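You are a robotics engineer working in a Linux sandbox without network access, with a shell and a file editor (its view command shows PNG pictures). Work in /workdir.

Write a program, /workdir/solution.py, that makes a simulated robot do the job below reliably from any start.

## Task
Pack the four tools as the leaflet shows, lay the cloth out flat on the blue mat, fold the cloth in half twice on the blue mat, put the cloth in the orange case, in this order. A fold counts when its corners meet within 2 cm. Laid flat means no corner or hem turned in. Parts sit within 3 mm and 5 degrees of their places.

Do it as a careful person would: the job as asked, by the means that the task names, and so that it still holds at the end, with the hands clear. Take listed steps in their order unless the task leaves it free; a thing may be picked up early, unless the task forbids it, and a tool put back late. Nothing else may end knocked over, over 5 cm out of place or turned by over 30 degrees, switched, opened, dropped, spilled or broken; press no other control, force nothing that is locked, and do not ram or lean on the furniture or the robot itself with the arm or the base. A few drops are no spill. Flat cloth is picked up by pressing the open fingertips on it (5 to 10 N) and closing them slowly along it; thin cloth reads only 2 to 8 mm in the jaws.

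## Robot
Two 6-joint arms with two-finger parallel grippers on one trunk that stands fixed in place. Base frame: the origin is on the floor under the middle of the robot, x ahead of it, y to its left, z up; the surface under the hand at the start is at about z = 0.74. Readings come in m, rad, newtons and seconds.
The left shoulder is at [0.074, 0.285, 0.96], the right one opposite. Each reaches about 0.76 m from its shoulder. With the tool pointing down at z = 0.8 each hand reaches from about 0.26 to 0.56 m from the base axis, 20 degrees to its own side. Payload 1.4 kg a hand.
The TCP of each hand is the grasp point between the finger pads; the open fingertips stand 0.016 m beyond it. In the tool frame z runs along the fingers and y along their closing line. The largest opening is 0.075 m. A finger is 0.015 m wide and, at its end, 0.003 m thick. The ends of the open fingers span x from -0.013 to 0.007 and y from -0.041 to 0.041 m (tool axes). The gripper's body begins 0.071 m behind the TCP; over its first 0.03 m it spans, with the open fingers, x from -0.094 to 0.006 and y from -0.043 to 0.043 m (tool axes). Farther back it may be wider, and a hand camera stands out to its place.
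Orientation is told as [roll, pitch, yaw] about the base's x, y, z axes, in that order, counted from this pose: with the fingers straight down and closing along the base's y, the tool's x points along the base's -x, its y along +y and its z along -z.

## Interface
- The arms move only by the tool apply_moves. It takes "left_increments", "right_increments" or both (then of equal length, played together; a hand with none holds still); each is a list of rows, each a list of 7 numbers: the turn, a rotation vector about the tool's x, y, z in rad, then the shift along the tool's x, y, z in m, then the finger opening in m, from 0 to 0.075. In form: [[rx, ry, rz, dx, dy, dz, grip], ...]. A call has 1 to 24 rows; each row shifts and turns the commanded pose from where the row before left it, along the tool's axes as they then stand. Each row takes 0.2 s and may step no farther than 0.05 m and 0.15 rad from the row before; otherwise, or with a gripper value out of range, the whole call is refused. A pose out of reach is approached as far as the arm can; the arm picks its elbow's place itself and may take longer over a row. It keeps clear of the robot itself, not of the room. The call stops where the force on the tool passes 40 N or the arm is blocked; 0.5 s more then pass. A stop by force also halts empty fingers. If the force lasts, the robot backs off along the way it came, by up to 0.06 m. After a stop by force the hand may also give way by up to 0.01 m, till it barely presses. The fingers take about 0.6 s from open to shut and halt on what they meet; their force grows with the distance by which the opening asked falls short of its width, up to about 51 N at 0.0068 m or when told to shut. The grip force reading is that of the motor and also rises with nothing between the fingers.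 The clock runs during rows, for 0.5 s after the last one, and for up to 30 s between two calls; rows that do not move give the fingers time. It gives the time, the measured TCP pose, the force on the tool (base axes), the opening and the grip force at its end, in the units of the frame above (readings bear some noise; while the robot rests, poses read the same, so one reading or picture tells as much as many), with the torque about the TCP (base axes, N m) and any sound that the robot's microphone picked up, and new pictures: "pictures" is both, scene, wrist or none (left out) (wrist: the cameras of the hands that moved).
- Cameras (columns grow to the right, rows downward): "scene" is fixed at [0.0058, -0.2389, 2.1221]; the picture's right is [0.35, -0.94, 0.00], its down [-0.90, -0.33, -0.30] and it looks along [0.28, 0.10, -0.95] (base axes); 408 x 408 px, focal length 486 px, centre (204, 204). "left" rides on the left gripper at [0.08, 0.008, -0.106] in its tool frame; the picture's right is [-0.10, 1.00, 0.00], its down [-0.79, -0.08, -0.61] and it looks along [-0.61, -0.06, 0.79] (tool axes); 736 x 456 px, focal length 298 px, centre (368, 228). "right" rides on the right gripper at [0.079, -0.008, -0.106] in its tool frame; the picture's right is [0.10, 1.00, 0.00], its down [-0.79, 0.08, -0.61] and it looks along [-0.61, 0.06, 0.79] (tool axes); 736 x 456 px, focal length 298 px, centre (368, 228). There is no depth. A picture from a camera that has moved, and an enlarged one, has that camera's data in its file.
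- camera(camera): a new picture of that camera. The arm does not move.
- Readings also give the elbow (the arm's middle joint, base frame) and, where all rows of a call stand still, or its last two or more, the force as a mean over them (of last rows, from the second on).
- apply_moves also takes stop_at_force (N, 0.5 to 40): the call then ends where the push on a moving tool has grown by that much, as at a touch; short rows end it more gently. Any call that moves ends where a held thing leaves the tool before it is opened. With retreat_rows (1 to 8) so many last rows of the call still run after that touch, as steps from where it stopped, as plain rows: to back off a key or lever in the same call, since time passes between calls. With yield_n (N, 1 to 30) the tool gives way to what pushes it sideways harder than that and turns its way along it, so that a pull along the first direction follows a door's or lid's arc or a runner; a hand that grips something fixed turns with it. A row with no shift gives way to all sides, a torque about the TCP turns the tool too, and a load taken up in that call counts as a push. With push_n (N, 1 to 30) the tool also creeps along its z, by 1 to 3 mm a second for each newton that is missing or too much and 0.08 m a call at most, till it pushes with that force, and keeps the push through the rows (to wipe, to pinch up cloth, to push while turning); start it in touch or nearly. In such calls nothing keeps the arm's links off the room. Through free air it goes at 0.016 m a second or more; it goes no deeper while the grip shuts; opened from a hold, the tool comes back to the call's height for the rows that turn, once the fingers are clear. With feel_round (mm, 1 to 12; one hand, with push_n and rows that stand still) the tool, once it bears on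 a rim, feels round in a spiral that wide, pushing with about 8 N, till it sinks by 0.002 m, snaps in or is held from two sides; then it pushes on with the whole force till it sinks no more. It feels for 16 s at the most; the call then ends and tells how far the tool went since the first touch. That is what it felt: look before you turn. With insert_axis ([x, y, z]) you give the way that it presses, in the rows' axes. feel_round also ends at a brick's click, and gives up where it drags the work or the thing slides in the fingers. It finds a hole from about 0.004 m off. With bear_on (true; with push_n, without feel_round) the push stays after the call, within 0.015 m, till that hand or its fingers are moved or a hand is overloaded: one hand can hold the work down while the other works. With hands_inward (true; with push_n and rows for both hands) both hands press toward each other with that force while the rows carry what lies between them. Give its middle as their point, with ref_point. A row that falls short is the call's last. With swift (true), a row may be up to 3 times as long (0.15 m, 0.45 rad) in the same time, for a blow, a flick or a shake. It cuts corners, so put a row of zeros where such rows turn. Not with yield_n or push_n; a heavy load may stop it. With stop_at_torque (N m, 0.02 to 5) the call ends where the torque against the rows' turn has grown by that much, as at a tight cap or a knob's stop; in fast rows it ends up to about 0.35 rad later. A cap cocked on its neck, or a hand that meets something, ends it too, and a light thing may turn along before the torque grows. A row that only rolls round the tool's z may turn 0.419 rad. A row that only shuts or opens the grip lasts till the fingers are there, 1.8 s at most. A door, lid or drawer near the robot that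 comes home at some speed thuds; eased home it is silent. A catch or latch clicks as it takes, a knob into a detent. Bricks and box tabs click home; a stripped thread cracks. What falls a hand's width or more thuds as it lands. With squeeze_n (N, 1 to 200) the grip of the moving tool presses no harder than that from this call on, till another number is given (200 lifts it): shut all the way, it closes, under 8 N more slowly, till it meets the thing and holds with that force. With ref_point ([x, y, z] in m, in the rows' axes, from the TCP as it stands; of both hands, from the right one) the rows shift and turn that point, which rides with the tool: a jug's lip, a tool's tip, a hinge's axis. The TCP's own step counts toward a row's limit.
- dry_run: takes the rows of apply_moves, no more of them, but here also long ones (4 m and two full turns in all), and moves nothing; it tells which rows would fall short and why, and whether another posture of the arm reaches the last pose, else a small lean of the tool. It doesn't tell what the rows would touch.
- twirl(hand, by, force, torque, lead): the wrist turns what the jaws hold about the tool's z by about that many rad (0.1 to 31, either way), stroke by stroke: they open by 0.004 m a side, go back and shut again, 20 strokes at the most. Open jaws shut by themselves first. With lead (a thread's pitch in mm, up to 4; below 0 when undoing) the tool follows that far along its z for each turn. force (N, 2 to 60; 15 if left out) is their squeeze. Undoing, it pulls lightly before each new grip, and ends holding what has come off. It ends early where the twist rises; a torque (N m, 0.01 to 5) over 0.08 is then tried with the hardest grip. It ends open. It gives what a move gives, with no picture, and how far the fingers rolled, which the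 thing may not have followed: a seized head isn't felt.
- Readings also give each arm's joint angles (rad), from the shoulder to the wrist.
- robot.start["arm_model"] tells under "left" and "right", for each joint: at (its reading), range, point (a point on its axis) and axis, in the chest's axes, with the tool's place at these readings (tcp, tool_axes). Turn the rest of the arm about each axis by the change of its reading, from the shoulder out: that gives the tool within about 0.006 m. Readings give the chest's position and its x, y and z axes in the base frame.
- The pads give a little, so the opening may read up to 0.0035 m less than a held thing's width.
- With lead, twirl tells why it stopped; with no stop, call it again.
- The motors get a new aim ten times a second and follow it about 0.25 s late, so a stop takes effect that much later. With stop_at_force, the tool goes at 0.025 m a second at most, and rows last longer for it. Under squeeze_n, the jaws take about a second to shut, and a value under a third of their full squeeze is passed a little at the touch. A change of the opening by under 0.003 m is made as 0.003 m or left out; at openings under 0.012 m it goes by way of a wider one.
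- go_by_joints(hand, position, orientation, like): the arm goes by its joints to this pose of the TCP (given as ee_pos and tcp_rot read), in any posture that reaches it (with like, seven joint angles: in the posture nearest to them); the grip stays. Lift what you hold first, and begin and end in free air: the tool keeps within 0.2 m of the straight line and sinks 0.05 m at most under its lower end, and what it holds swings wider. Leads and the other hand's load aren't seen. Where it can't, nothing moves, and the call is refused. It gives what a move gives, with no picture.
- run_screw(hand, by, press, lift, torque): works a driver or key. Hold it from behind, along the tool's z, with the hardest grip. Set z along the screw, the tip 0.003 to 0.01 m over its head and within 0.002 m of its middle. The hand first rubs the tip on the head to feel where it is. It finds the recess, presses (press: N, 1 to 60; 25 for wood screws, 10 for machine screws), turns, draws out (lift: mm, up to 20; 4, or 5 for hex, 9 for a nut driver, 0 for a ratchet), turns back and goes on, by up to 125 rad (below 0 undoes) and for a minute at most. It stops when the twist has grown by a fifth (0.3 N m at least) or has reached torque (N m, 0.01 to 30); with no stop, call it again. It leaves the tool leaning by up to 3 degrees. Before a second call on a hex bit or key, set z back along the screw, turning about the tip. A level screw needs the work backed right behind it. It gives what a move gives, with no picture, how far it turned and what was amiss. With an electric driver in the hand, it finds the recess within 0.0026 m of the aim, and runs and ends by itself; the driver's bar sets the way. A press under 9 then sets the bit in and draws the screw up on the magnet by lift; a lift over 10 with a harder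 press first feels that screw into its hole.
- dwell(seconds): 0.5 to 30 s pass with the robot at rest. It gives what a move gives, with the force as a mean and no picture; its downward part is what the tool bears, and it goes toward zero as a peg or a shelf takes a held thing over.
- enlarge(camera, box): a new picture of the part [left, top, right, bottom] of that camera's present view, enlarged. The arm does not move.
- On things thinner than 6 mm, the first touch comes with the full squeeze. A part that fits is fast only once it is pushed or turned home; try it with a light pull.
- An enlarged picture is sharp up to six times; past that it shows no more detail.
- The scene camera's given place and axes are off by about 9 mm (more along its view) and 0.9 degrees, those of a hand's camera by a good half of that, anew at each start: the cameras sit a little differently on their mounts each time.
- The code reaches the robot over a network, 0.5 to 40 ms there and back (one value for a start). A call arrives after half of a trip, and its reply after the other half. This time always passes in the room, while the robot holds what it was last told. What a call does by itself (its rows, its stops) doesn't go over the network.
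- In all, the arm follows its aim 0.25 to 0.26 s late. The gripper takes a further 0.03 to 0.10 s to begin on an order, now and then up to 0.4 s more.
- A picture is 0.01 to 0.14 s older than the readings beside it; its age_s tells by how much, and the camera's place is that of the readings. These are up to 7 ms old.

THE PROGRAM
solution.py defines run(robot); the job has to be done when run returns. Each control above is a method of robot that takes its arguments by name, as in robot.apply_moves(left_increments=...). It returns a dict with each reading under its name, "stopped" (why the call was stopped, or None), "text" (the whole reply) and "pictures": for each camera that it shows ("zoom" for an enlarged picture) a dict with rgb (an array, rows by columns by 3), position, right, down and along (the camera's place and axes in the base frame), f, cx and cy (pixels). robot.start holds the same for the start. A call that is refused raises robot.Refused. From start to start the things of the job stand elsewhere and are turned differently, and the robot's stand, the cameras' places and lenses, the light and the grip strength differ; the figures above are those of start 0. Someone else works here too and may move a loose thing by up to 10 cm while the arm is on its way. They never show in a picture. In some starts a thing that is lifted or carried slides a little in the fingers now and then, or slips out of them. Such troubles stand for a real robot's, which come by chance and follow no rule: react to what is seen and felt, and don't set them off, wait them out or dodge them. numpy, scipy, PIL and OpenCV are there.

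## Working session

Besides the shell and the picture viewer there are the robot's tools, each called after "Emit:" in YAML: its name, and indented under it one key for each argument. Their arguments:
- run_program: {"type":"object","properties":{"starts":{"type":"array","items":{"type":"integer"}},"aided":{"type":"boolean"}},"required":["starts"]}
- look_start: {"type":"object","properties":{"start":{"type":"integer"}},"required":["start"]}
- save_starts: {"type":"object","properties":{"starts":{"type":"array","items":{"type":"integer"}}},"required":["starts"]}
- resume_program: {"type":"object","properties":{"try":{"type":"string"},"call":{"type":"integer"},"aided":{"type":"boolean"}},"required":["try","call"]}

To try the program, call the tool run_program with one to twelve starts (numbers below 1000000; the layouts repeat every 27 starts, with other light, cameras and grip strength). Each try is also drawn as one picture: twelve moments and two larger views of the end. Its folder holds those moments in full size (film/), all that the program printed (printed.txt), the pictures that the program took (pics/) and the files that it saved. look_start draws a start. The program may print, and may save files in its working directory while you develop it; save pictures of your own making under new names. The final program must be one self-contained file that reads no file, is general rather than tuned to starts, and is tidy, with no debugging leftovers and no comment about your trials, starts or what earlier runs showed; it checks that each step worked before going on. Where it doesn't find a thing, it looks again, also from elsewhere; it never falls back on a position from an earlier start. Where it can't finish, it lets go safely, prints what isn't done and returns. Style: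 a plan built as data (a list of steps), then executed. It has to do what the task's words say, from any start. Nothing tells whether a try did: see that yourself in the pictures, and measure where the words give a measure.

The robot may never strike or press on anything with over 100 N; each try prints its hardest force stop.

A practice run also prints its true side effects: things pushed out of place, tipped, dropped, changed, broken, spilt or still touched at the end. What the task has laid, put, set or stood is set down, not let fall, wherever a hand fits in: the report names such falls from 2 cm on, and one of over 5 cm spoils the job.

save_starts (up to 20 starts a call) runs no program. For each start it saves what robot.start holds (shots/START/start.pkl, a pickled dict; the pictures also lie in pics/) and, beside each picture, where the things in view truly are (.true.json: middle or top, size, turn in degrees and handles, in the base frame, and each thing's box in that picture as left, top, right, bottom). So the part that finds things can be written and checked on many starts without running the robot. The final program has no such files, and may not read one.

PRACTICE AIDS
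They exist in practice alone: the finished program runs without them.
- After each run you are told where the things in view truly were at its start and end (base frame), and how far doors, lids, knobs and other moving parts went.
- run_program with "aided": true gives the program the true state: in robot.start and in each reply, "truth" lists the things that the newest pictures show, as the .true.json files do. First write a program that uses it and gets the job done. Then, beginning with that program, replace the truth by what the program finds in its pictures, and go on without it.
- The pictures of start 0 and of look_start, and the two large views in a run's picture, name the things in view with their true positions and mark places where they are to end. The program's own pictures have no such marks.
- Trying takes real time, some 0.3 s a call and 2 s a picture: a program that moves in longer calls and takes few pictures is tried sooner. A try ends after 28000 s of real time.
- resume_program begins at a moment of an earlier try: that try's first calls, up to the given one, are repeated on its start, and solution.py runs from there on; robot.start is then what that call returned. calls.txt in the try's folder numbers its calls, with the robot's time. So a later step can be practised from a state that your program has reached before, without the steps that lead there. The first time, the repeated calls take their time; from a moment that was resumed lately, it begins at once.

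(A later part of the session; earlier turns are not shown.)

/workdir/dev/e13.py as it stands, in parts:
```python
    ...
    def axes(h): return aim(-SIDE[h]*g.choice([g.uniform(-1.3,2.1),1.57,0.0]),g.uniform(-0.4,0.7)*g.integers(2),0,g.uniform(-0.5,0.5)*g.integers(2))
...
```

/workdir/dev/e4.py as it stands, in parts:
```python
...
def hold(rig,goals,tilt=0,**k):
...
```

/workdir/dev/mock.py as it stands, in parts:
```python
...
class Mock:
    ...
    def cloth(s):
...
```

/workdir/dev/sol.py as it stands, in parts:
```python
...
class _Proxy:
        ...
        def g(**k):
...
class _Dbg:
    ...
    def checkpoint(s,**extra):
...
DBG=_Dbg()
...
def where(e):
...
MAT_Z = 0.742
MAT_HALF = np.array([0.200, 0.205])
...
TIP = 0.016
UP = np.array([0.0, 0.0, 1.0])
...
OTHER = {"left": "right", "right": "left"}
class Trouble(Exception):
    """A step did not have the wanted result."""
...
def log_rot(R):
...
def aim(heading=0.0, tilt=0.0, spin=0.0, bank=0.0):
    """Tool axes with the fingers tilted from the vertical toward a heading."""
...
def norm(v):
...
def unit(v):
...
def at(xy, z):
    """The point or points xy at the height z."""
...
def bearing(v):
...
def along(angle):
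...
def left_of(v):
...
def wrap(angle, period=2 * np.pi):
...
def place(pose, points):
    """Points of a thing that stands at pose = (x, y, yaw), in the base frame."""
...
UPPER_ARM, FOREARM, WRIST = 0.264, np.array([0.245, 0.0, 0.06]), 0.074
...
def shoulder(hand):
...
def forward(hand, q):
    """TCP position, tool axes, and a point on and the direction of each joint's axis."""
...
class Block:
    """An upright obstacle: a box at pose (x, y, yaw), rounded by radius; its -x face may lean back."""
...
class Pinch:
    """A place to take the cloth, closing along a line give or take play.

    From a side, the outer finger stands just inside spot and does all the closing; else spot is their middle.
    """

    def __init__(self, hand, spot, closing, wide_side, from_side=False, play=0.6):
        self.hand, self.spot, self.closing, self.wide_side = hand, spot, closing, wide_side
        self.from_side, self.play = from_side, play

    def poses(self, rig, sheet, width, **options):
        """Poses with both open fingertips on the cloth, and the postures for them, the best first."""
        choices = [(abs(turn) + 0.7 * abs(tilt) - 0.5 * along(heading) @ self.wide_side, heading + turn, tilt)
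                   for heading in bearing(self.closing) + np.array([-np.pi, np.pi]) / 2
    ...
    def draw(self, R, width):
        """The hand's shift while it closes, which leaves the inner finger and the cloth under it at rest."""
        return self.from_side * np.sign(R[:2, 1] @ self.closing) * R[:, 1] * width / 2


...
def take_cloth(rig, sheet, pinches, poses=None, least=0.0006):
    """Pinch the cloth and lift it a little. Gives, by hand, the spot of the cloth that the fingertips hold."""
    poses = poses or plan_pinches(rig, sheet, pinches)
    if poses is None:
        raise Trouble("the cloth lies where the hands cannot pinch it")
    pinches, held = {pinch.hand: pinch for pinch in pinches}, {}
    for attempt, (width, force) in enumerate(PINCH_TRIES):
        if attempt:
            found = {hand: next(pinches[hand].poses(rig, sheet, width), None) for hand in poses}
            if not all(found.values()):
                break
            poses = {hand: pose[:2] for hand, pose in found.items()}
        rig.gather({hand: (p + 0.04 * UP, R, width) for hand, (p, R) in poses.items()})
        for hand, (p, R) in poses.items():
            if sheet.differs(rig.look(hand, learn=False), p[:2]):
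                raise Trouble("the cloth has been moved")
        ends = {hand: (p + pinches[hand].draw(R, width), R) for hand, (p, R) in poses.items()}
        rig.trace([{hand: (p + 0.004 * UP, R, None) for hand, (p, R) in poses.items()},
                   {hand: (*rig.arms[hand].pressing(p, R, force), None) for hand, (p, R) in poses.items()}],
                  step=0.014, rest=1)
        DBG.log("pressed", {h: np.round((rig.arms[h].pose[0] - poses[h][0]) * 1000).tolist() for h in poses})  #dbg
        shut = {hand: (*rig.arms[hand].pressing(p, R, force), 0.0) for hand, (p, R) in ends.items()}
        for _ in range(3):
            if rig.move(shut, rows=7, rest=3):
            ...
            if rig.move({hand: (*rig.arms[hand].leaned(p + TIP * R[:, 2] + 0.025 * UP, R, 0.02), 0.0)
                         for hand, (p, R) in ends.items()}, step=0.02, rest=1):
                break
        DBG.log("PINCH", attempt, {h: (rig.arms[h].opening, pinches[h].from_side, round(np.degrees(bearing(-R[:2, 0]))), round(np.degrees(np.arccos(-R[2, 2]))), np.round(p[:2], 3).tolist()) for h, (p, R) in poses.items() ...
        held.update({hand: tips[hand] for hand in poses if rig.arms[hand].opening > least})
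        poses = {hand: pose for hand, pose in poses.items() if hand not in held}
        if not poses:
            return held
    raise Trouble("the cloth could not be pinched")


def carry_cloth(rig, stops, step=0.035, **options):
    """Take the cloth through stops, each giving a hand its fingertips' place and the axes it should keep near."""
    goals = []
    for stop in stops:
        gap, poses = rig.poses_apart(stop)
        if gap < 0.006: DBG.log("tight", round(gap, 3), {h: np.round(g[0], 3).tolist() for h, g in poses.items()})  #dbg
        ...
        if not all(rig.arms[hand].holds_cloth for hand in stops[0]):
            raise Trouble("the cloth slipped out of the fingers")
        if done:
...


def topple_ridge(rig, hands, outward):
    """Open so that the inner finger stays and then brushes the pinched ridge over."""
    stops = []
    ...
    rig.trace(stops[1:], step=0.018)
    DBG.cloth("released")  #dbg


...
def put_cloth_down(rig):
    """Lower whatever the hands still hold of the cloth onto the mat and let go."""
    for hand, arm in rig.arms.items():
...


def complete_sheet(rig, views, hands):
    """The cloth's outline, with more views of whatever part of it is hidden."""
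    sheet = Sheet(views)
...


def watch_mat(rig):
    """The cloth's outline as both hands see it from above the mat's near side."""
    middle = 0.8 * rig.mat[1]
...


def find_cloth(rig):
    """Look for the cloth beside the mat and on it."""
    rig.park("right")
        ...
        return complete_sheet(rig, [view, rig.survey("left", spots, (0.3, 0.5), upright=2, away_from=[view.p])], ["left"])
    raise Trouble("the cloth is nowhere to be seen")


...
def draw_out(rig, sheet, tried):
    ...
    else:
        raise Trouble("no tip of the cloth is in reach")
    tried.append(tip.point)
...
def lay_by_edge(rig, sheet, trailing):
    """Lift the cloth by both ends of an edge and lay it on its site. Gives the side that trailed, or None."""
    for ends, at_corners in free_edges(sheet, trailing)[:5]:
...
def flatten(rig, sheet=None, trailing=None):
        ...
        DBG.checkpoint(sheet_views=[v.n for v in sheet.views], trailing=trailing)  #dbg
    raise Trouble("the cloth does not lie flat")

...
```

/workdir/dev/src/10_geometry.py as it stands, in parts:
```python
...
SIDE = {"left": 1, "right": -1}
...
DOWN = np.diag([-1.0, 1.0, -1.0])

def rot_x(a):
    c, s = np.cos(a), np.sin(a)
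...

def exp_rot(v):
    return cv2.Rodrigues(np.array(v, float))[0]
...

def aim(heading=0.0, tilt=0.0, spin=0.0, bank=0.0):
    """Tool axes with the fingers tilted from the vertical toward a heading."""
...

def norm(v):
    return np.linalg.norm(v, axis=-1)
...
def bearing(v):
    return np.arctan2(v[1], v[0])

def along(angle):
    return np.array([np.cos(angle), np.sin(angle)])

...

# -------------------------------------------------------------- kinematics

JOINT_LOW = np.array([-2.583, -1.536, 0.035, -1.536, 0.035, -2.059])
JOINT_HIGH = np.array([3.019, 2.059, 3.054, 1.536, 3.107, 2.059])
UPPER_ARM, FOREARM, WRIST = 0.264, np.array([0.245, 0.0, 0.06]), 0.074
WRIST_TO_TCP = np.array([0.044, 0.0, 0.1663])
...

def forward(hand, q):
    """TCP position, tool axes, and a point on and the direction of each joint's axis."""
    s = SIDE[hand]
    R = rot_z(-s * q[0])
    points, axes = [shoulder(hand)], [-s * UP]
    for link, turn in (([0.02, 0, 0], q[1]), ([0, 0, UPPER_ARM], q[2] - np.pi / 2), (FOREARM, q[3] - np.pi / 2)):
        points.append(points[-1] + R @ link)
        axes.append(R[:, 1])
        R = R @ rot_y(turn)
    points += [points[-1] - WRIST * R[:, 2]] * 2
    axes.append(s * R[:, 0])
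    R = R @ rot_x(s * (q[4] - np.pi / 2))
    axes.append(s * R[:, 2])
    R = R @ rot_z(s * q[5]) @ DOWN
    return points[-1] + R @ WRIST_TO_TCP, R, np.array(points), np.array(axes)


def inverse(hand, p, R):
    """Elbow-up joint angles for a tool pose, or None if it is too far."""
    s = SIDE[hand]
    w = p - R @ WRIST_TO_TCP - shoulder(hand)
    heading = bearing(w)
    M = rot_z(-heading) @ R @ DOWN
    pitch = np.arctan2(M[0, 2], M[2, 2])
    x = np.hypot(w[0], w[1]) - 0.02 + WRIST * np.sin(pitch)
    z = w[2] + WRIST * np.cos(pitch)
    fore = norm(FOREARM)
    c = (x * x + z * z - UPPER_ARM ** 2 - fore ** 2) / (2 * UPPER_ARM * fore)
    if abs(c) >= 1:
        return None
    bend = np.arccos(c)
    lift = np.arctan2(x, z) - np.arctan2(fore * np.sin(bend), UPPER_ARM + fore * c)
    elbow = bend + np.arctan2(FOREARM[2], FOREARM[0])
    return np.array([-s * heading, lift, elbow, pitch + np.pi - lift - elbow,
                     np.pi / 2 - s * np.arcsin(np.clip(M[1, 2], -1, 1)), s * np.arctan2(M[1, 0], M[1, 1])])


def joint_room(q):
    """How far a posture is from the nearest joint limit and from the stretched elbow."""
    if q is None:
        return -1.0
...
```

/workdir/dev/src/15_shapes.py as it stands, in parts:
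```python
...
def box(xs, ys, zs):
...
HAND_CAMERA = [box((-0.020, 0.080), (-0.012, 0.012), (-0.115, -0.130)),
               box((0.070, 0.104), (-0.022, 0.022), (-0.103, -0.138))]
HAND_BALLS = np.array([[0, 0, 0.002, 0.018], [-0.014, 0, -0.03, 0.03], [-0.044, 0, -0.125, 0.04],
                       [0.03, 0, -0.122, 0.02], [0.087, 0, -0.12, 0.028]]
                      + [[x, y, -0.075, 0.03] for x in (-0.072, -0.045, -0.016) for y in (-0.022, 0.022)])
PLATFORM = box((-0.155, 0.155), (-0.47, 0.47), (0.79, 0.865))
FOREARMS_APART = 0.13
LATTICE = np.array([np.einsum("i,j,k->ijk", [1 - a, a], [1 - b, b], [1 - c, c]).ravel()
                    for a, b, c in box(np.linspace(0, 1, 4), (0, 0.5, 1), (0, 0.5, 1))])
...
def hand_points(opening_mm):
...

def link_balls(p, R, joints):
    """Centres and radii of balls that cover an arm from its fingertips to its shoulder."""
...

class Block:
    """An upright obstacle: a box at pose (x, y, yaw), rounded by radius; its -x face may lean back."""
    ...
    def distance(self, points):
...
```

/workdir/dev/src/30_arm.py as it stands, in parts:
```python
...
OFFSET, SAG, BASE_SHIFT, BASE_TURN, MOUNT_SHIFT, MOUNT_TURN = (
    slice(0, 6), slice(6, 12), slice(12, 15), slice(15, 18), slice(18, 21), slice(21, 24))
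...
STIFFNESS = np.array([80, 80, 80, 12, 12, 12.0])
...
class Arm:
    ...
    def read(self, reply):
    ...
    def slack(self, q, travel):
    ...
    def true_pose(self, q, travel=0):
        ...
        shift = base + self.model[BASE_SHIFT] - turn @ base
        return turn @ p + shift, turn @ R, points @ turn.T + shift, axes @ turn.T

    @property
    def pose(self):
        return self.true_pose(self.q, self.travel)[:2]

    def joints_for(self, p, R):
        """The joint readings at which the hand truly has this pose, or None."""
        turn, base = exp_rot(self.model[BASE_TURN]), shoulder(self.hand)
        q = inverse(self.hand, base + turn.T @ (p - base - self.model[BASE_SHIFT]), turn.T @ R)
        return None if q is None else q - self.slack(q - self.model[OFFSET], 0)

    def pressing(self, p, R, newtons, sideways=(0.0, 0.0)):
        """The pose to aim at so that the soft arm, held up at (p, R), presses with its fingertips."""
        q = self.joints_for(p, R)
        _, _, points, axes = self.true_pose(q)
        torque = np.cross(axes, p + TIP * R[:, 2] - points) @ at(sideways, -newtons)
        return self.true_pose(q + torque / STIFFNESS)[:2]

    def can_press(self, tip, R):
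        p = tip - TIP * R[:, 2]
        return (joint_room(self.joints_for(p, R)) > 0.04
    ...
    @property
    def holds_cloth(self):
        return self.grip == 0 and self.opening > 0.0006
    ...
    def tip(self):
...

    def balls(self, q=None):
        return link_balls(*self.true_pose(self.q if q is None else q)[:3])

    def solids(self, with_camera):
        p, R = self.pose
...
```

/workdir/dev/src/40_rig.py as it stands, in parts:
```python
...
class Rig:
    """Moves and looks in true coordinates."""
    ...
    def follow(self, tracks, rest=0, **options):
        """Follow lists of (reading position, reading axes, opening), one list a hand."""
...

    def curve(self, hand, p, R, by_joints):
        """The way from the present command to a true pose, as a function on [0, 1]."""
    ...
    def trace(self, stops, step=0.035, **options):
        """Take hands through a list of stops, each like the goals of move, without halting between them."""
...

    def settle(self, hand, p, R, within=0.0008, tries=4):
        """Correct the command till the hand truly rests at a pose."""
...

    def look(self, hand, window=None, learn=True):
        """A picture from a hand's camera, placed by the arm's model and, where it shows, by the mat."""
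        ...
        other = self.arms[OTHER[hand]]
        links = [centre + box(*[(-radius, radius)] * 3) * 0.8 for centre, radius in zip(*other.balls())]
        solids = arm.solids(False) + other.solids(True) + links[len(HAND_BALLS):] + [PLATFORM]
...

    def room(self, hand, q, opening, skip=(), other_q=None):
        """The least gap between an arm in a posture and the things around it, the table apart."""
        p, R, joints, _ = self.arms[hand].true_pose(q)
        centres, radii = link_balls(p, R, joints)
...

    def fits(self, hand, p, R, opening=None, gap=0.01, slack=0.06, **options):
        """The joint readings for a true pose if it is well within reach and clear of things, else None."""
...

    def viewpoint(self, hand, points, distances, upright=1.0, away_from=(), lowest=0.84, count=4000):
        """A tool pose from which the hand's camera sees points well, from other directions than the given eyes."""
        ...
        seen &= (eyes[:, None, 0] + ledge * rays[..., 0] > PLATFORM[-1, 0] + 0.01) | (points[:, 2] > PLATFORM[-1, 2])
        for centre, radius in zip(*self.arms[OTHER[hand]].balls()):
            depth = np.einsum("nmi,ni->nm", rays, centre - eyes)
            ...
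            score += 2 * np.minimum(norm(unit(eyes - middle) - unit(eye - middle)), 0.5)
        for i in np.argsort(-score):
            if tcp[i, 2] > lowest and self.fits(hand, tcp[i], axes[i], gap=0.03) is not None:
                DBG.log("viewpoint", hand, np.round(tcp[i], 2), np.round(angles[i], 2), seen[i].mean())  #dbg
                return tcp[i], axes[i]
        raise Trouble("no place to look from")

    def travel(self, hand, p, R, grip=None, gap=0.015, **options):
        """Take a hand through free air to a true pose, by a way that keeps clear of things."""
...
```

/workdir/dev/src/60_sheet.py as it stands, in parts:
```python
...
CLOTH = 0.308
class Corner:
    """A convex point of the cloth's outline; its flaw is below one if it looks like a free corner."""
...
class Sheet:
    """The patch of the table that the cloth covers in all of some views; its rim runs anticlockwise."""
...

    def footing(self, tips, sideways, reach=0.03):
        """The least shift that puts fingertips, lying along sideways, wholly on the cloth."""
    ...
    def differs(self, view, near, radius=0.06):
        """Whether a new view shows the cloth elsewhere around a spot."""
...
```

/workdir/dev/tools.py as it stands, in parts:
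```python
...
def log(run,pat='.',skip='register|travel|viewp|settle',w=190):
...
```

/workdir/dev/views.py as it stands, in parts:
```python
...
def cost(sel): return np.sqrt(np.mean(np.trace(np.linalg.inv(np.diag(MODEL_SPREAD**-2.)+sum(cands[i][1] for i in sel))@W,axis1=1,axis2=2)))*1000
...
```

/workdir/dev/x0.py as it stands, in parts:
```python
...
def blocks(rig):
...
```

View /workdir/dev/m1.png

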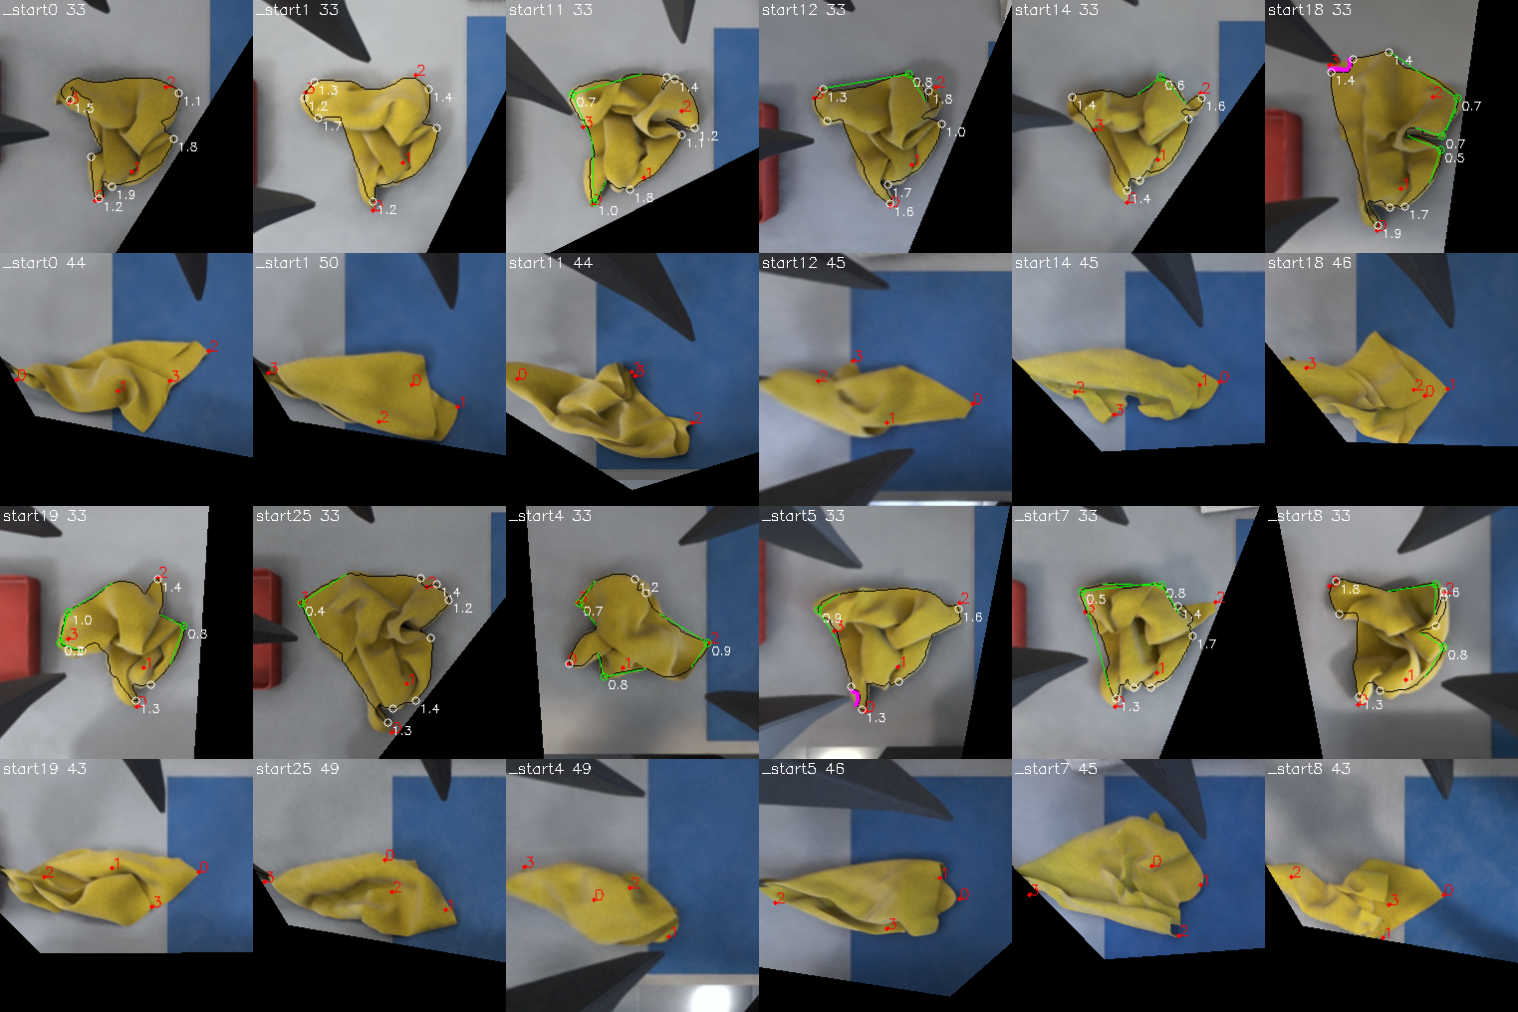

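```bash
cd /workdir/dev; python - <<'E'
s=open('src/15_shapes.py').read()
a=s.index('HAND_BALLS =');b=s.index('PLATFORM =')
s=s[:a]+'''HAND_BALLS = np.array([[0, 0, 0.004, 0.013], [-0.008, 0, -0.018, 0.018], [-0.02, 0, -0.042, 0.026],
                       [-0.048, 0, -0.05, 0.02], [-0.078, 0.02, -0.056, 0.016], [-0.078, -0.02, -0.056, 0.016],
                       [-0.044, 0, -0.125, 0.034], [-0.044, 0, -0.16, 0.038], [0.087, 0, -0.12, 0.024]]
                      + [[x, 0, -0.122, 0.014] for x in (0, 0.028, 0.056)]
                      + [[x, y, -0.078, 0.024] for x in (-0.076, -0.045, -0.012) for y in (-0.024, 0.024)])
WRIST_BALLS = np.array([[-0.039, 0, 0, 0.046], [0, 0, 0, 0.038], [0, 0, 0.04, 0.035]]
                       + [[x, y, 0.07, 0.024] for x, y in ((0.016, 0), (-0.016, 0), (0, 0.016), (0, -0.016))])
BALL_RADII = np.r_[HAND_BALLS[:, 3], WRIST_BALLS[:, 3], [0.047] * 8, [0.05] * 5]
'''+s[b:]
s=s.replace('FOREARMS_APART = 0.13\n','')
a=s.index('def link_balls');b=s.index('class Block')
s=s[:a]+'''def link_balls(p, R, joints, axes):
    """Centres of the balls that cover an arm from its fingertips to its shoulder."""
    down = (joints[4] - joints[3]) / WRIST
    wrist = WRIST_BALLS[:, :3] @ [down, axes[3], np.cross(down, axes[3])] + joints[4]
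    return np.vstack([HAND_BALLS[:, :3] @ R.T + p, wrist, np.linspace(joints[3], joints[2], 8),
                      np.linspace(joints[2], joints[1], 6)[1:]])


def arms_apart(first, second):
    """The least gap between two arms given by their balls, or between those of many postures, each with each."""
    first, second = (np.reshape(balls, (-1, 2, len(BALL_RADII), 3)).astype(np.float32) for balls in (first, second))
    radii = (BALL_RADII[:, None] + BALL_RADII).astype(np.float32)
    gaps = []
    for balls in first:
        squares = (balls ** 2).sum(-1)[..., None] + (second ** 2).sum(-1)[:, :, None] - 2 * balls @ second.swapaxes(2, 3)
        gaps.append((np.sqrt(np.abs(squares)) - radii).min((1, 2, 3)))
    return np.array(gaps)


'''+s[b:]
open('src/15_shapes.py','w').write(s)
s=open('src/30_arm.py').read()
s=s.replace('''        return link_balls(*self.true_pose(self.q if q is None else q)[:3])
''','''        """The arm's balls where they truly are, and where the robot, which also keeps them apart, reckons them."""
        q = self.q if q is None else q
        return np.array([link_balls(*self.true_pose(q)), link_balls(*forward(self.hand, q))])
''')
open('src/30_arm.py','w').write(s)
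s=open('src/40_rig.py').read()
s=s.replace("for centre, radius in zip(*other.balls())]","for centre, radius in zip(other.balls()[0], BALL_RADII)]")
s=s.replace("zip(*self.arms[OTHER[hand]].balls()):","zip(self.arms[OTHER[hand]].balls()[0], BALL_RADII):")
a=s.index("        p, R, joints, _ = self.arms[hand].true_pose(q)");b=s.index("    def fits(")
s=s[:a]+'''        p, R, joints, axes = self.arms[hand].true_pose(q)
        centres = link_balls(p, R, joints, axes)
        own_hand, links = slice(len(HAND_BALLS)), slice(len(HAND_BALLS), -3)
        points = np.vstack([hand_points(int(round(opening * 1000))) @ R.T + p, centres[links]])
        margins = np.r_[np.zeros(len(points) - len(BALL_RADII[links])), BALL_RADII[links]]
        gaps = [(block.distance(points) - margins).min() for name, block in self.blocks.items() if name not in skip]
        own = np.vstack([np.linspace(joints[0] - 0.09 * UP, joints[0], 3), np.linspace(joints[1], joints[2], 6)])
        gaps.append((norm(centres[own_hand, None] - own) - BALL_RADII[own_hand, None]).min() - 0.045)
        if OTHER[hand] not in skip:
            balls = [centres, link_balls(*forward(hand, q))]
            gaps.append(arms_apart(balls, self.arms[OTHER[hand]].balls(other_q)).item())
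        return min(gaps)

'''+s[b:]
open('src/40_rig.py','w').write(s)
E
python build.py --lib; cat > q2.py <<'E'
from tools import *
import mock,time
m=mock.Mock(18);os.chdir('/tmp/mock');rig=Rig(m)
def cands(h,tip,line,play=0.3):
    out=[]
    for hd in bearing(line)+np.array([0,np.pi]):
        for turn in np.linspace(-play,play,3):
            for tilt in np.arange(-7,8)*0.08:
                R=aim(hd+turn,tilt);p=at(tip,MAT_Z)-TIP*R[:,2];q=rig.fits(h,p,R,0.04,gap=0.006,slack=0.08,skip=(OTHER[h],))
                if q is not None: out.append((abs(turn)+0.7*abs(tilt),wrap(hd+turn),tilt,rig.arms[h].balls(q)))
    return out
for c in([0.36,0.06],[0.40,0.06],[0.36,-0.07],[0.40,0.13],[0.33,0.0]):
    print(c)
    for ang in(0,20,40,60,90,120,140,160,180):
        l=along(np.radians(ang));A=cands('left',c+0.066*l,l);B=cands('right',c-0.066*l,l)
        if not A or not B: print('  ',ang,'none',len(A),len(B));continue
        G=arms_apart([a[3] for a in A],[b[3] for b in B]);C=np.add.outer([a[0] for a in A],[b[0] for b in B])+10*np.maximum(0.015-G,0)*10
        i,j=np.unravel_index(C.argmin(),C.shape);print('  ',ang,'maxgap %.3f'%G.max(),'best %.3f'%G[i,j],np.degrees(A[i][1:3]).round(),np.degrees(B[j][1:3]).round(),(G>0.01).sum())
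E
time python q2.py
```

```text
[0.36, 0.06]
   0 maxgap -0.025 best -0.025 [0. 0.] [-17. -14.] 0
   20 maxgap -0.026 best -0.029 [37. -5.] [ 20. -14.] 0
   40 maxgap 0.075 best 0.021 [ 40. -18.] [40. 23.] 114
   60 maxgap 0.075 best 0.020 [ 60. -18.] [60. 23.] 234
   90 maxgap 0.080 best 0.015 [ 90. -18.] [90. 14.] 386
   120 maxgap 0.076 best 0.015 [-60.  23.] [-60. -14.] 279
   140 maxgap 0.076 best 0.015 [-40.  23.] [-40. -18.] 131
   160 maxgap 0.015 best 0.015 [-37.  18.] [-37. -18.] 2
   180 maxgap 0.011 best 0.011 [-163.  -18.] [17. 14.] 1
[0.4, 0.06]
   0 maxgap -0.028 best -0.028 [ 0. -5.] [-17. -14.] 0
   20 maxgap 0.044 best 0.020 [ 20. -14.] [37. 32.] 5
   40 maxgap 0.075 best 0.019 [ 40. -18.] [40. 23.] 137
   60 maxgap 0.075 best 0.016 [ 60. -23.] [60. 18.] 240
   90 maxgap 0.080 best 0.015 [ 90. -18.] [90. 14.] 405
   120 maxgap 0.076 best 0.017 [-60.  18.] [-60. -18.] 272
   140 maxgap 0.076 best 0.016 [-40.  32.] [-40.  -9.] 106
   160 maxgap 0.009 best 0.009 [-20.  32.] [143.  14.] 0
   180 maxgap 0.011 best 0.011 [-163.  -18.] [17. 14.] 1
[0.36, -0.07]
   0 maxgap 0.010 best 0.010 [-17.  14.] [163. -18.] 1
   20 maxgap 0.013 best 0.013 [-143.   32.] [37. 18.] 1
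   40 maxgap 0.076 best 0.015 [ 40. -18.] [40. 23.] 131
   60 maxgap 0.076 best 0.015 [ 60. -18.] [60. 18.] 284
   90 maxgap 0.080 best 0.015 [-90.  14.] [-90. -18.] 369
   120 maxgap 0.075 best 0.020 [-60.  23.] [-60. -18.] 223
   140 maxgap 0.075 best 0.019 [-40.  28.] [-40. -14.] 89
   160 maxgap -0.026 best -0.029 [-20. -14.] [-37.  -5.] 0
   180 maxgap -0.026 best -0.026 [ 17. -14.] [0. 0.] 0
[0.4, 0.13]
   0 maxgap -0.029 best -0.032 [0. 9.] [-17.  -5.] 0
   20 none 41 0
   40 maxgap -0.017 best -0.017 [23.  5.] [23.  0.] 0
   60 maxgap -0.013 best -0.013 [-103.   32.] [60.  0.] 0
   90 maxgap 0.080 best 0.015 [ 90. -28.] [90.  9.] 489
   120 maxgap 0.081 best 0.016 [-60.  14.] [-60. -23.] 314
   140 maxgap -0.014 best -0.014 [-40.  32.] [157.  -5.] 0
   160 maxgap -0.017 best -0.019 [-20.  32.] [-3. 32.] 0
   180 maxgap 0.001 best 0.001 [-163.  -32.] [17. 28.] 0
[0.33, 0.0]
   0 maxgap -0.015 best -0.015 [-17.   5.] [-17.  -5.] 0
   20 maxgap -0.017 best -0.018 [3. 5.] [3. 0.] 0
   40 maxgap 0.069 best 0.016 [ 40. -18.] [57. 23.] 77
   60 maxgap 0.075 best 0.020 [ 60. -18.] [60. 23.] 232
   90 maxgap 0.080 best 0.016 [-90.  23.] [90. 28.] 281
   120 maxgap 0.075 best 0.020 [-60.  23.] [-60. -18.] 232
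   140 maxgap 0.069 best 0.016 [-57.  23.] [-40. -18.] 77
   160 maxgap -0.017 best -0.018 [-3.  0.] [-3.  5.] 0
   180 maxgap -0.015 best -0.015 [17. -5.] [17.  5.] 0
real	0m4.366s
user	0m4.514s
sys	0m0.036s
```

```bash
cd /workdir/dev; cp -r src src_old; grep -h -m2 'other arm' ../runs/021_start0/dbg.txt ../runs/021_start5/dbg.txt | cut -c1-420
python - <<'E'
s=open('src/10_geometry.py').read()
a=s.index('def rot_x(');b=s.index('def exp_rot')
s=s[:a]+'''def rot(axis, angle):
    """The rotation about the x, y or z axis (0, 1, 2) by an angle, or one for each of many angles."""
    i, j = (axis + 1) % 3, (axis + 2) % 3
    R = np.zeros(np.shape(angle) + (3, 3))
    R[..., axis, axis] = 1
    R[..., i, i] = R[..., j, j] = np.cos(angle)
    R[..., j, i], R[..., i, j] = np.sin(angle), -np.sin(angle)
    return R


rot_x, rot_y, rot_z = (functools.partial(rot, axis) for axis in range(3))


'''+s[b:]
a=s.index('def aim(');b=s.index('def norm(')
s=s[:a]+'''def aim(heading=0.0, tilt=0.0, bank=0.0, spin=0.0):
    """Tool axes with the fingers' wide side to a heading, tilted from the vertical toward it and banked to its left."""
    return rot_z(heading) @ rot_y(-np.asarray(tilt)) @ rot_x(bank) @ rot_z(spin) @ DOWN


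def attitude(R):
    """The heading, tilt and bank of tool axes."""
    M = R @ DOWN
    return np.array([bearing(M[:, 0]), np.arcsin(np.clip(M[2, 0], -1, 1)), np.arctan2(M[2, 1], M[2, 2])])


def turned(R, v):
    return (R @ np.asarray(v)[..., None])[..., 0]


def parts(v):
    """The components of a vector or of many vectors, one by one."""
    return np.moveaxis(np.asarray(v, float), -1, 0)


'''+s[b:]
s=s.replace("return np.arctan2(v[1], v[0])","return np.arctan2(*parts(v)[1::-1])").replace("return np.array([np.cos(angle), np.sin(angle)])","return np.stack([np.cos(angle), np.sin(angle)], -1)")
s=s.replace('''# -------------------------------------------------------------- kinematics
''','''def minimise(cost, seeds, spread, rounds=5, count=100):
    """Search at random around the best so far; cost rates many candidates at once. Gives the best one."""
    draw = np.random.default_rng(0).standard_normal
    tried = np.array(seeds, float)
    for shrink in np.geomspace(1, 0.12, rounds):
        best = tried[np.argsort(cost(tried))[:4]]
        around = best[np.arange(count) % len(best)]
        tried = np.concatenate([best, around + shrink * np.asarray(spread) * draw(around.shape)])
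    return tried[np.argmin(cost(tried))]


# -------------------------------------------------------------- kinematics
''')
a=s.index('def forward(')
s=s[:a]+'''def forward(hand, q):
    """TCP position, tool axes, and a point on and the direction of each joint's axis, of one posture or many."""
    s, q = SIDE[hand], parts(q)
    R = rot_z(-s * q[0])
    points, axes = [np.broadcast_to(shoulder(hand), R.shape[:-1])], [-s * R[..., 2]]
    for link, turn in (([0.02, 0, 0], q[1]), ([0, 0, UPPER_ARM], q[2] - np.pi / 2), (FOREARM, q[3] - np.pi / 2)):
        points.append(points[-1] + R @ link)
        axes.append(R[..., 1])
        R = R @ rot_y(turn)
    points += [points[-1] - WRIST * R[..., 2]] * 2
    axes.append(s * R[..., 0])
    R = R @ rot_x(s * (q[4] - np.pi / 2))
    axes.append(s * R[..., 2])
    R = R @ rot_z(s * q[5]) @ DOWN
    return points[-1] + R @ WRIST_TO_TCP, R, np.stack(points, -2), np.stack(axes, -2)


def inverse(hand, p, R):
    """Elbow-up joint angles for one tool pose or many; one that is too far gets an overstretched elbow."""
    s = SIDE[hand]
    w = p - R @ WRIST_TO_TCP - shoulder(hand)
    heading = bearing(w)
    M = rot_z(-heading) @ R @ DOWN
    pitch = np.arctan2(M[..., 0, 2], M[..., 2, 2])
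    x = norm(w[..., :2]) - 0.02 + WRIST * np.sin(pitch)
    z = w[..., 2] + WRIST * np.cos(pitch)
    fore = norm(FOREARM)
    wanted = (x * x + z * z - UPPER_ARM ** 2 - fore ** 2) / (2 * UPPER_ARM * fore)
    c = np.clip(wanted, -1, 1)
    bend = np.arccos(c)
    lift = np.arctan2(x, z) - np.arctan2(fore * np.sin(bend), UPPER_ARM + fore * c)
    elbow = bend + np.arctan2(FOREARM[2], FOREARM[0]) + c - wanted
    return np.stack([-s * heading, lift, elbow, pitch + np.pi - lift - elbow,
                     np.pi / 2 - s * np.arcsin(np.clip(M[..., 1, 2], -1, 1)),
                     s * np.arctan2(M[..., 1, 0], M[..., 1, 1])], -1)


def joint_room(q):
    """How far a posture is from the nearest joint limit and from the stretched elbow."""
    return np.minimum(np.minimum(q - JOINT_LOW, JOINT_HIGH - q).min(-1), (q[..., 2] - 0.40) / 2)


def gravity_torque(hand, q):
    p, R, points, axes = forward(hand, q)
    base, upper, elbow, fore, wrist, _ = np.moveaxis(points, -2, 0)
    centres = np.stack([base, (upper + elbow) / 2, (elbow + fore) / 2, wrist, wrist + 0.03 * R[..., 2],
                        p + R @ [-0.035, 0, -0.1]], -2)
    borne = np.triu(np.ones((6, 6))) * -9.81 * np.array([0, 1.2, 1.0, 0.45, 0.4, 0.7])
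    lever = borne @ centres - points * borne.sum(1)[:, None]
    return lever[..., 1] * axes[..., 0] - lever[..., 0] * axes[..., 1]


'''
open('src/10_geometry.py','w').write(s)

s=open('src/15_shapes.py').read()
a=s.index('def link_balls');b=s.index('class Block')
s=s[:a]+'''def carried(points, p, R):
    """Points given in the tool frame, at one tool pose or at each of many."""
    return points @ R.swapaxes(-1, -2) + p[..., None, :]


def link_balls(p, R, joints, axes):
    """Centres of the balls that cover an arm from its fingertips to its shoulder."""
    _, upper, elbow, fore, wrist, _ = np.moveaxis(joints, -2, 0)
    down, side = (wrist - fore) / WRIST, axes[..., 3, :]
    return np.concatenate([carried(HAND_BALLS[:, :3], p, R),
                           carried(WRIST_BALLS[:, :3], wrist, np.stack([down, side, np.cross(down, side)], -1)),
                           np.linspace(fore, elbow, 8, axis=-2), np.linspace(elbow, upper, 6, axis=-2)[..., 1:, :]], -2)


def ball_gap(first, second, radii):
    """The least gap between two sets of balls, given the sums of their radii."""
    first, second = first.astype(np.float32), second.astype(np.float32)
    squares = (first ** 2).sum(-1)[..., None] + (second ** 2).sum(-1)[..., None, :] - 2 * first @ second.swapaxes(-1, -2)
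    return (np.sqrt(np.abs(squares)) - np.float32(radii)).min((-1, -2))


'''+s[b:]
s=s.replace("PLATFORM = box","HAND_CORNERS = np.vstack([box((-0.094, 0.008), (-0.05, 0.05), (-0.05,)), HAND_CAMERA[1]])\nPLATFORM = box")
open('src/15_shapes.py','w').write(s)

s=open('src/30_arm.py').read()
s=s.replace("return turn @ p + shift, turn @ R, points","return p @ turn.T + shift, turn @ R, points")
a=s.index('    def joints_for');b=s.index('    @property\n    def holds_cloth')
s=s[:a]+'''    def joints_for(self, p, R):
        """The joint readings at which the hand truly has a pose."""
        turn, base = exp_rot(self.model[BASE_TURN]), shoulder(self.hand)
        q = inverse(self.hand, base + (p - base - self.model[BASE_SHIFT]) @ turn, turn.T @ R)
        return q - self.slack(q - self.model[OFFSET], 0)

    def strained(self, q, force):
        """The posture to command so that the soft arm, held up in the posture q, pushes with its fingertips."""
        p, R, points, axes = forward(self.hand, q)
        return q + np.cross(axes, (p + TIP * R[..., 2])[..., None, :] - points) @ force / STIFFNESS

    def pressing(self, p, R, newtons, sideways=(0.0, 0.0)):
        return self.true_pose(self.strained(self.joints_for(p, R), at(sideways, -newtons)))[:2]

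'''+s[b:]
a=s.index('    def balls(');b=s.index('    def solids(')
s=s[:a]+'''    @property
    def balls(self):
        return link_balls(*self.true_pose(self.q))

'''+s[b:]
open('src/30_arm.py','w').write(s)
E
```

```text
[72 121s 311r] !! STOP stopped in row 7 (left hand): the arm was blocked (arm near the other arm); the commanded pose is now the measured one
[73 122s 321r] !! right hand out of reach, approached as far as the arm can: row 3 (row 3: the arm would meet the other arm; short by 0.003 m and 0.0 rad)
[179 320s 945r] !! STOP stopped in row 18 (left hand): the arm was blocked (arm near the other arm); the commanded pose is now the measured one
[182 321s 948r] !! right hand out of reach, approached as far as the arm can: row 2 (row 2: the arm would meet the other arm; short by 0.012 m and 0.052 rad)
```

```bash
cd /workdir/dev; python - <<'E'
s=open('src/40_rig.py').read()
a=s.index('    def curve(');b=s.index('    def settle(')
s=s[:a]+'''    def trace(self, stops, step=0.035, rows=1, **options):
        """Take hands straight from stop to stop; each maps a hand to its true (position, axes, opening or None)."""
        tracks = {hand: [] for hand in stops[0]}
        last = {hand: (*self.arms[hand].command, self.arms[hand].grip) for hand in tracks}
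        for stop in stops:
            ways, count = {}, rows
            for hand, (p, R, grip) in stop.items():
                before, q = last[hand], self.arms[hand].joints_for(np.asarray(p, float), R)
                if joint_room(q) < -0.02:
                    raise Trouble("a pose is out of the %s arm's reach" % hand)
                last[hand] = (*forward(hand, q)[:2], before[2] if grip is None else grip)
                shift, turn = last[hand][0] - before[0], log_rot(before[1].T @ last[hand][1])
                ways[hand] = before, shift, turn, last[hand][2] - before[2]
                count = max(count, int(np.ceil(max(norm(shift) / step, norm(turn) / 0.14))))
            for hand, ((p, R, grip), shift, turn, widening) in ways.items():
                tracks[hand] += [(p + u * shift, R @ exp_rot(u * turn), grip + u * widening)
                                 for u in np.linspace(0, 1, count + 1)[1:]]
        return self.follow(tracks, **options)

    def go(self, hand, p, R, grip=None, **options):
        return self.trace([{hand: (p, R, grip)}], **options)

    def set_grip(self, hand, grip, rows=1, **options):
        arm = self.arms[hand]
        return self.follow({hand: [(*arm.command, width) for width in np.linspace(arm.grip, grip, rows + 1)[1:]]},
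                           **options)

'''+s[b:]
s=s.replace("zip(other.balls()[0], BALL_RADII)","zip(other.balls, BALL_RADII)").replace("zip(self.arms[OTHER[hand]].balls()[0], BALL_RADII)","zip(self.arms[OTHER[hand]].balls, BALL_RADII)")
a=s.index('    def room(');b=s.index('    def viewpoint(')
s=s[:a]+'''    def room(self, pose, balls, opening, skip):
        """The least gap between an arm, in each of many postures, and the things around it, itself included."""
        p, R, joints, _ = pose
        count = len(HAND_BALLS)
        own = np.concatenate([balls[:, -6:], joints[:, :1], joints[:, :1] - 0.08 * UP], 1)
        gap = np.minimum(ball_gap(balls[:, :count], own, BALL_RADII[:count, None] + 0.045),
                         carried(HAND_CORNERS, p, R)[..., 2].min(1) - MAT_Z + 0.008)
        for name, block in self.blocks.items():
            if name not in skip:
                gaps = block.distance(balls[:, :-3]) - BALL_RADII[:-3]
                of_hand = gaps[:, :count].min(1)
                near = of_hand < 0.025 + opening / 2
                of_hand[near] = block.distance(carried(hand_points(round(opening * 1000)), p[near], R[near])).min(1)
                gap = np.min([gap, of_hand, gaps[:, count:].min(1)], 0)
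        return gap

    def gaps(self, postures, opening, skip=()):
        """For many postures of one arm or both: each arm's room, and the gap between the arms.

        The robot keeps its arms apart where it reckons them to be, so that gap counts too.
        """
        found, balls = [], {}
        for hand, arm in self.arms.items():
            q = np.reshape(postures.get(hand, arm.q), (-1, 6))
            pose = arm.true_pose(q)
            balls[hand] = np.array([link_balls(*pose), link_balls(*forward(hand, q))])
            if hand in postures:
                found.append(self.room(pose, balls[hand][0], opening, skip))
        if not set(skip) & set(SIDE):
            found.append(ball_gap(*balls.values(), BALL_RADII[:, None] + BALL_RADII).min(0))
        return np.stack(found, -1).reshape(next(iter(postures.values())).shape[:-1] + (-1,))

    def lack(self, postures, opening, skip=(), gap=0.018, slack=0.07):
        """How much postures lack room or reach: zero if they have plenty, one if they have none to spare."""
        reach = np.stack([joint_room(q) for q in postures.values()], -1)
        return norm(np.maximum(1 - np.concatenate([self.gaps(postures, opening, skip) / gap, reach / slack], -1), 0))

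    def posed(self, wishes, last=None, opening=0.0, **options):
        """Poses for {hand: (fingertips, attitude)} that have room, with attitudes near these and the last ones.

        Gives the poses by hand, and how much they lack room.
        """
        tips, wanted = (np.array(values, float) for values in zip(*wishes.values()))
        last = np.array([attitude((last[hand] if last else self.arms[hand].pose)[1]) for hand in wishes])
        last[:, 0] = wanted[:, 0] + wrap(last[:, 0] - wanted[:, 0])

        def poses(angles):
            axes = aim(*parts(angles))
            return {hand: (tips[k] - TIP * axes[..., k, :, 2], axes[..., k, :, :]) for k, hand in enumerate(wishes)}

        def lack(angles):
            return self.lack({hand: self.arms[hand].joints_for(*pose) for hand, pose in poses(angles).items()},
                             opening, **options)

        def cost(angles):
            return ((angles - wanted) ** 2 + 0.5 * (angles - last) ** 2).sum((1, 2)) + 6 * lack(angles) ** 2

        best = minimise(cost, np.linspace(wanted, last, 4), 0.3)
        return poses(best), lack(best)

    def carry(self, stops, grip=None, skip=(), **options):
        """Take hands through stops of {hand: (fingertips, attitude)}, leaning and turning them where room needs it."""
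        goals, poses = [], None
        for stop in stops:
            poses, lack = self.posed(stop, poses, max(grip or 0, *(self.arms[hand].grip for hand in stop)), skip=skip)
            if lack > 0.7: DBG.log("tight", round(lack, 2), {h: np.round(g[0], 3).tolist() for h, g in poses.items()})  #dbg
            if lack > 1.5:
                raise Trouble("the arms have no room for a move")
            goals.append({hand: (*pose, grip) for hand, pose in poses.items()})
        for _ in range(3):
            if self.trace(goals, **options):
                return
            away = [sum(norm(p - self.arms[hand].pose[0]) for hand, (p, _, _) in goal.items()) for goal in goals]
            goals = goals[min(int(np.argmin(away)) + 1, len(goals) - 1):]
        raise Trouble("the arms were stopped on their way")

    def shift(self, hands, *steps, **options):
        """Move fingertips to offsets from where they are, keeping the hands' attitudes where there is room."""
        now = {hand: (self.arms[hand].tip, attitude(self.arms[hand].pose[1])) for hand in hands}
        self.carry([{hand: (tip + step, angles) for hand, (tip, angles) in now.items()} for step in steps], **options)

'''+s[b:]
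s=s.replace('''        for i in np.argsort(-score):
            if tcp[i, 2] > lowest and self.fits(hand, tcp[i], axes[i], gap=0.03) is not None:
                DBG.log("viewpoint", hand, np.round(tcp[i], 2), np.round(angles[i], 2), seen[i].mean())  #dbg
                return tcp[i], axes[i]
''','''        postures = arm.joints_for(tcp, axes)
        order = [i for i in np.argsort(-score) if tcp[i, 2] > lowest and joint_room(postures[i]) > 0.05]
        for first in range(0, len(order), 100):
            some = np.array(order[first:first + 100])
            for i in some[self.gaps({hand: postures[some]}, arm.grip).min(1) > 0.03]:
                DBG.log("viewpoint", hand, np.round(tcp[i], 2), np.round(angles[i], 2), seen[i].mean())  #dbg
                return tcp[i], axes[i]
''')
a=s.index('    def travel(')
s=s[:a]+'''    def route(self, goals, opening):
        """Postures, by step and hand, that lead through free air to the goals' poses; None if no way is found."""
        arms = [self.arms[hand] for hand in goals]
        start = np.array([inverse(arm.hand, *arm.command) for arm in arms])
        end = np.array([arm.joints_for(np.asarray(p, float), R) for arm, (p, R, _) in zip(arms, goals.values())])

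        def way(detours, count):
            bends = np.maximum(1 - 3 * np.abs(np.linspace(0, 1, count)[:, None] - [1 / 3, 2 / 3]), 0)
            return np.linspace(start, end, count) + np.einsum("ck,...khj->...chj", bends, detours)

        def spare(postures):
            """How far each step is from having too little room, which may be less near a tight start or end."""
            by_hand = dict(zip(goals, np.moveaxis(postures, -2, 0)))
            heights = [self.arms[hand].true_pose(q)[0][..., 2:] - MAT_Z - 0.035 for hand, q in by_hand.items()]
            gaps = np.concatenate([self.gaps(by_hand, opening), joint_room(postures) / 2, *heights], -1)
            run = 0.04 * np.cumsum(np.abs(np.diff(postures, axis=-3, prepend=postures[..., :1, :, :])).max((-1, -2)), -1)
            need = np.minimum(gaps[..., :1, :] + run[..., None], gaps[..., -1:, :] + (run[..., -1:] - run)[..., None])
            return (gaps - np.minimum(need, 0.025) + 0.004).min(-1), gaps.min(-1)

        def cost(detours):
            postures = way(detours, 22)
            length = norm(np.diff(postures, axis=1) * [1.5, 1.5, 1.5, 1, 1, 0.7]).max(-1).sum(-1)
            return length + 60 * np.maximum(-spare(postures)[0], 0).sum(-1)

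        best = np.zeros((2,) + start.shape)
        if spare(way(best, 40))[0].min() < 0:
            lifts = np.array([[inverse(arm.hand, forward(arm.hand, q)[0] + 0.03 * UP, forward(arm.hand, q)[1]) - q
                               for arm, q in zip(arms, postures)] for postures in (start, end)]).clip(-0.2, 0.2)
            waits = np.array([start - end, end - start]) / 3
            seeds = [high * lifts + waits * np.reshape(wait, (2, 1, 1)) for high in (0, 1.5, 3, 5)
                     for wait in itertools.product((0, 1), repeat=2)]
            for spread in (0.15, 0.5):
                best = minimise(cost, seeds + [best], spread, rounds=4, count=40)
                if spare(way(best, 40))[0].min() > -0.006:
                    break
        postures = way(best, 121)
        margin, gaps = spare(postures)
        DBG.log("travel", list(goals), round(np.abs(best).max(), 2), round(margin.min(), 3), round(gaps.min(), 3))  #dbg
        return postures if margin.min() > -0.012 and gaps.min() > min(0.003, gaps[[0, -1]].min() - 0.006) else None

    def travel(self, goals, **options):
        """Take hands through free air to their true (position, axes, opening or None), keeping clear of things."""
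        grips = {hand: self.arms[hand].grip if grip is None else grip for hand, (_, _, grip) in goals.items()}
        for attempt in range(3):
            postures = self.route(goals, max(*grips.values(), *(self.arms[hand].grip for hand in goals)))
            if postures is None:
                idle = [hand for hand in SIDE if not self.arms[hand].holding and (len(goals) == 2 or hand not in goals)]
                if attempt >= len(idle) or options.get("parking"):
                    break
                self.park(idle[attempt])
                continue
            poses = [forward(hand, postures[:, k])[:2] for k, hand in enumerate(goals)]
            picked = [0]
            for i in range(1, len(postures)):
                if i + 1 == len(postures) or any(
                        norm(p[i + 1] - p[picked[-1]]) > 0.046 or norm(log_rot(R[picked[-1]].T @ R[i + 1])) > 0.145
                        for p, R in poses):
                    picked.append(i)
            if self.follow({hand: [(p[i], R[i], grips[hand]) for i in picked[1:]] for hand, (p, R) in zip(goals, poses)},
                           rest=options.get("rest", 0)):
                return
        raise Trouble("no clear way for the %s arm" % " and ".join(goals))

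    def park(self, hand):
        self.travel({hand: (np.array([0.3, 0.42 * SIDE[hand], 1.0]), aim(0.3 * SIDE[hand], 0.3), None)}, parking=True)

    def survey(self, hand, points, distances, **options):
        self.travel({hand: (*self.viewpoint(hand, points, distances, **options), None)}, rest=1)
        return self.look(hand)


'''
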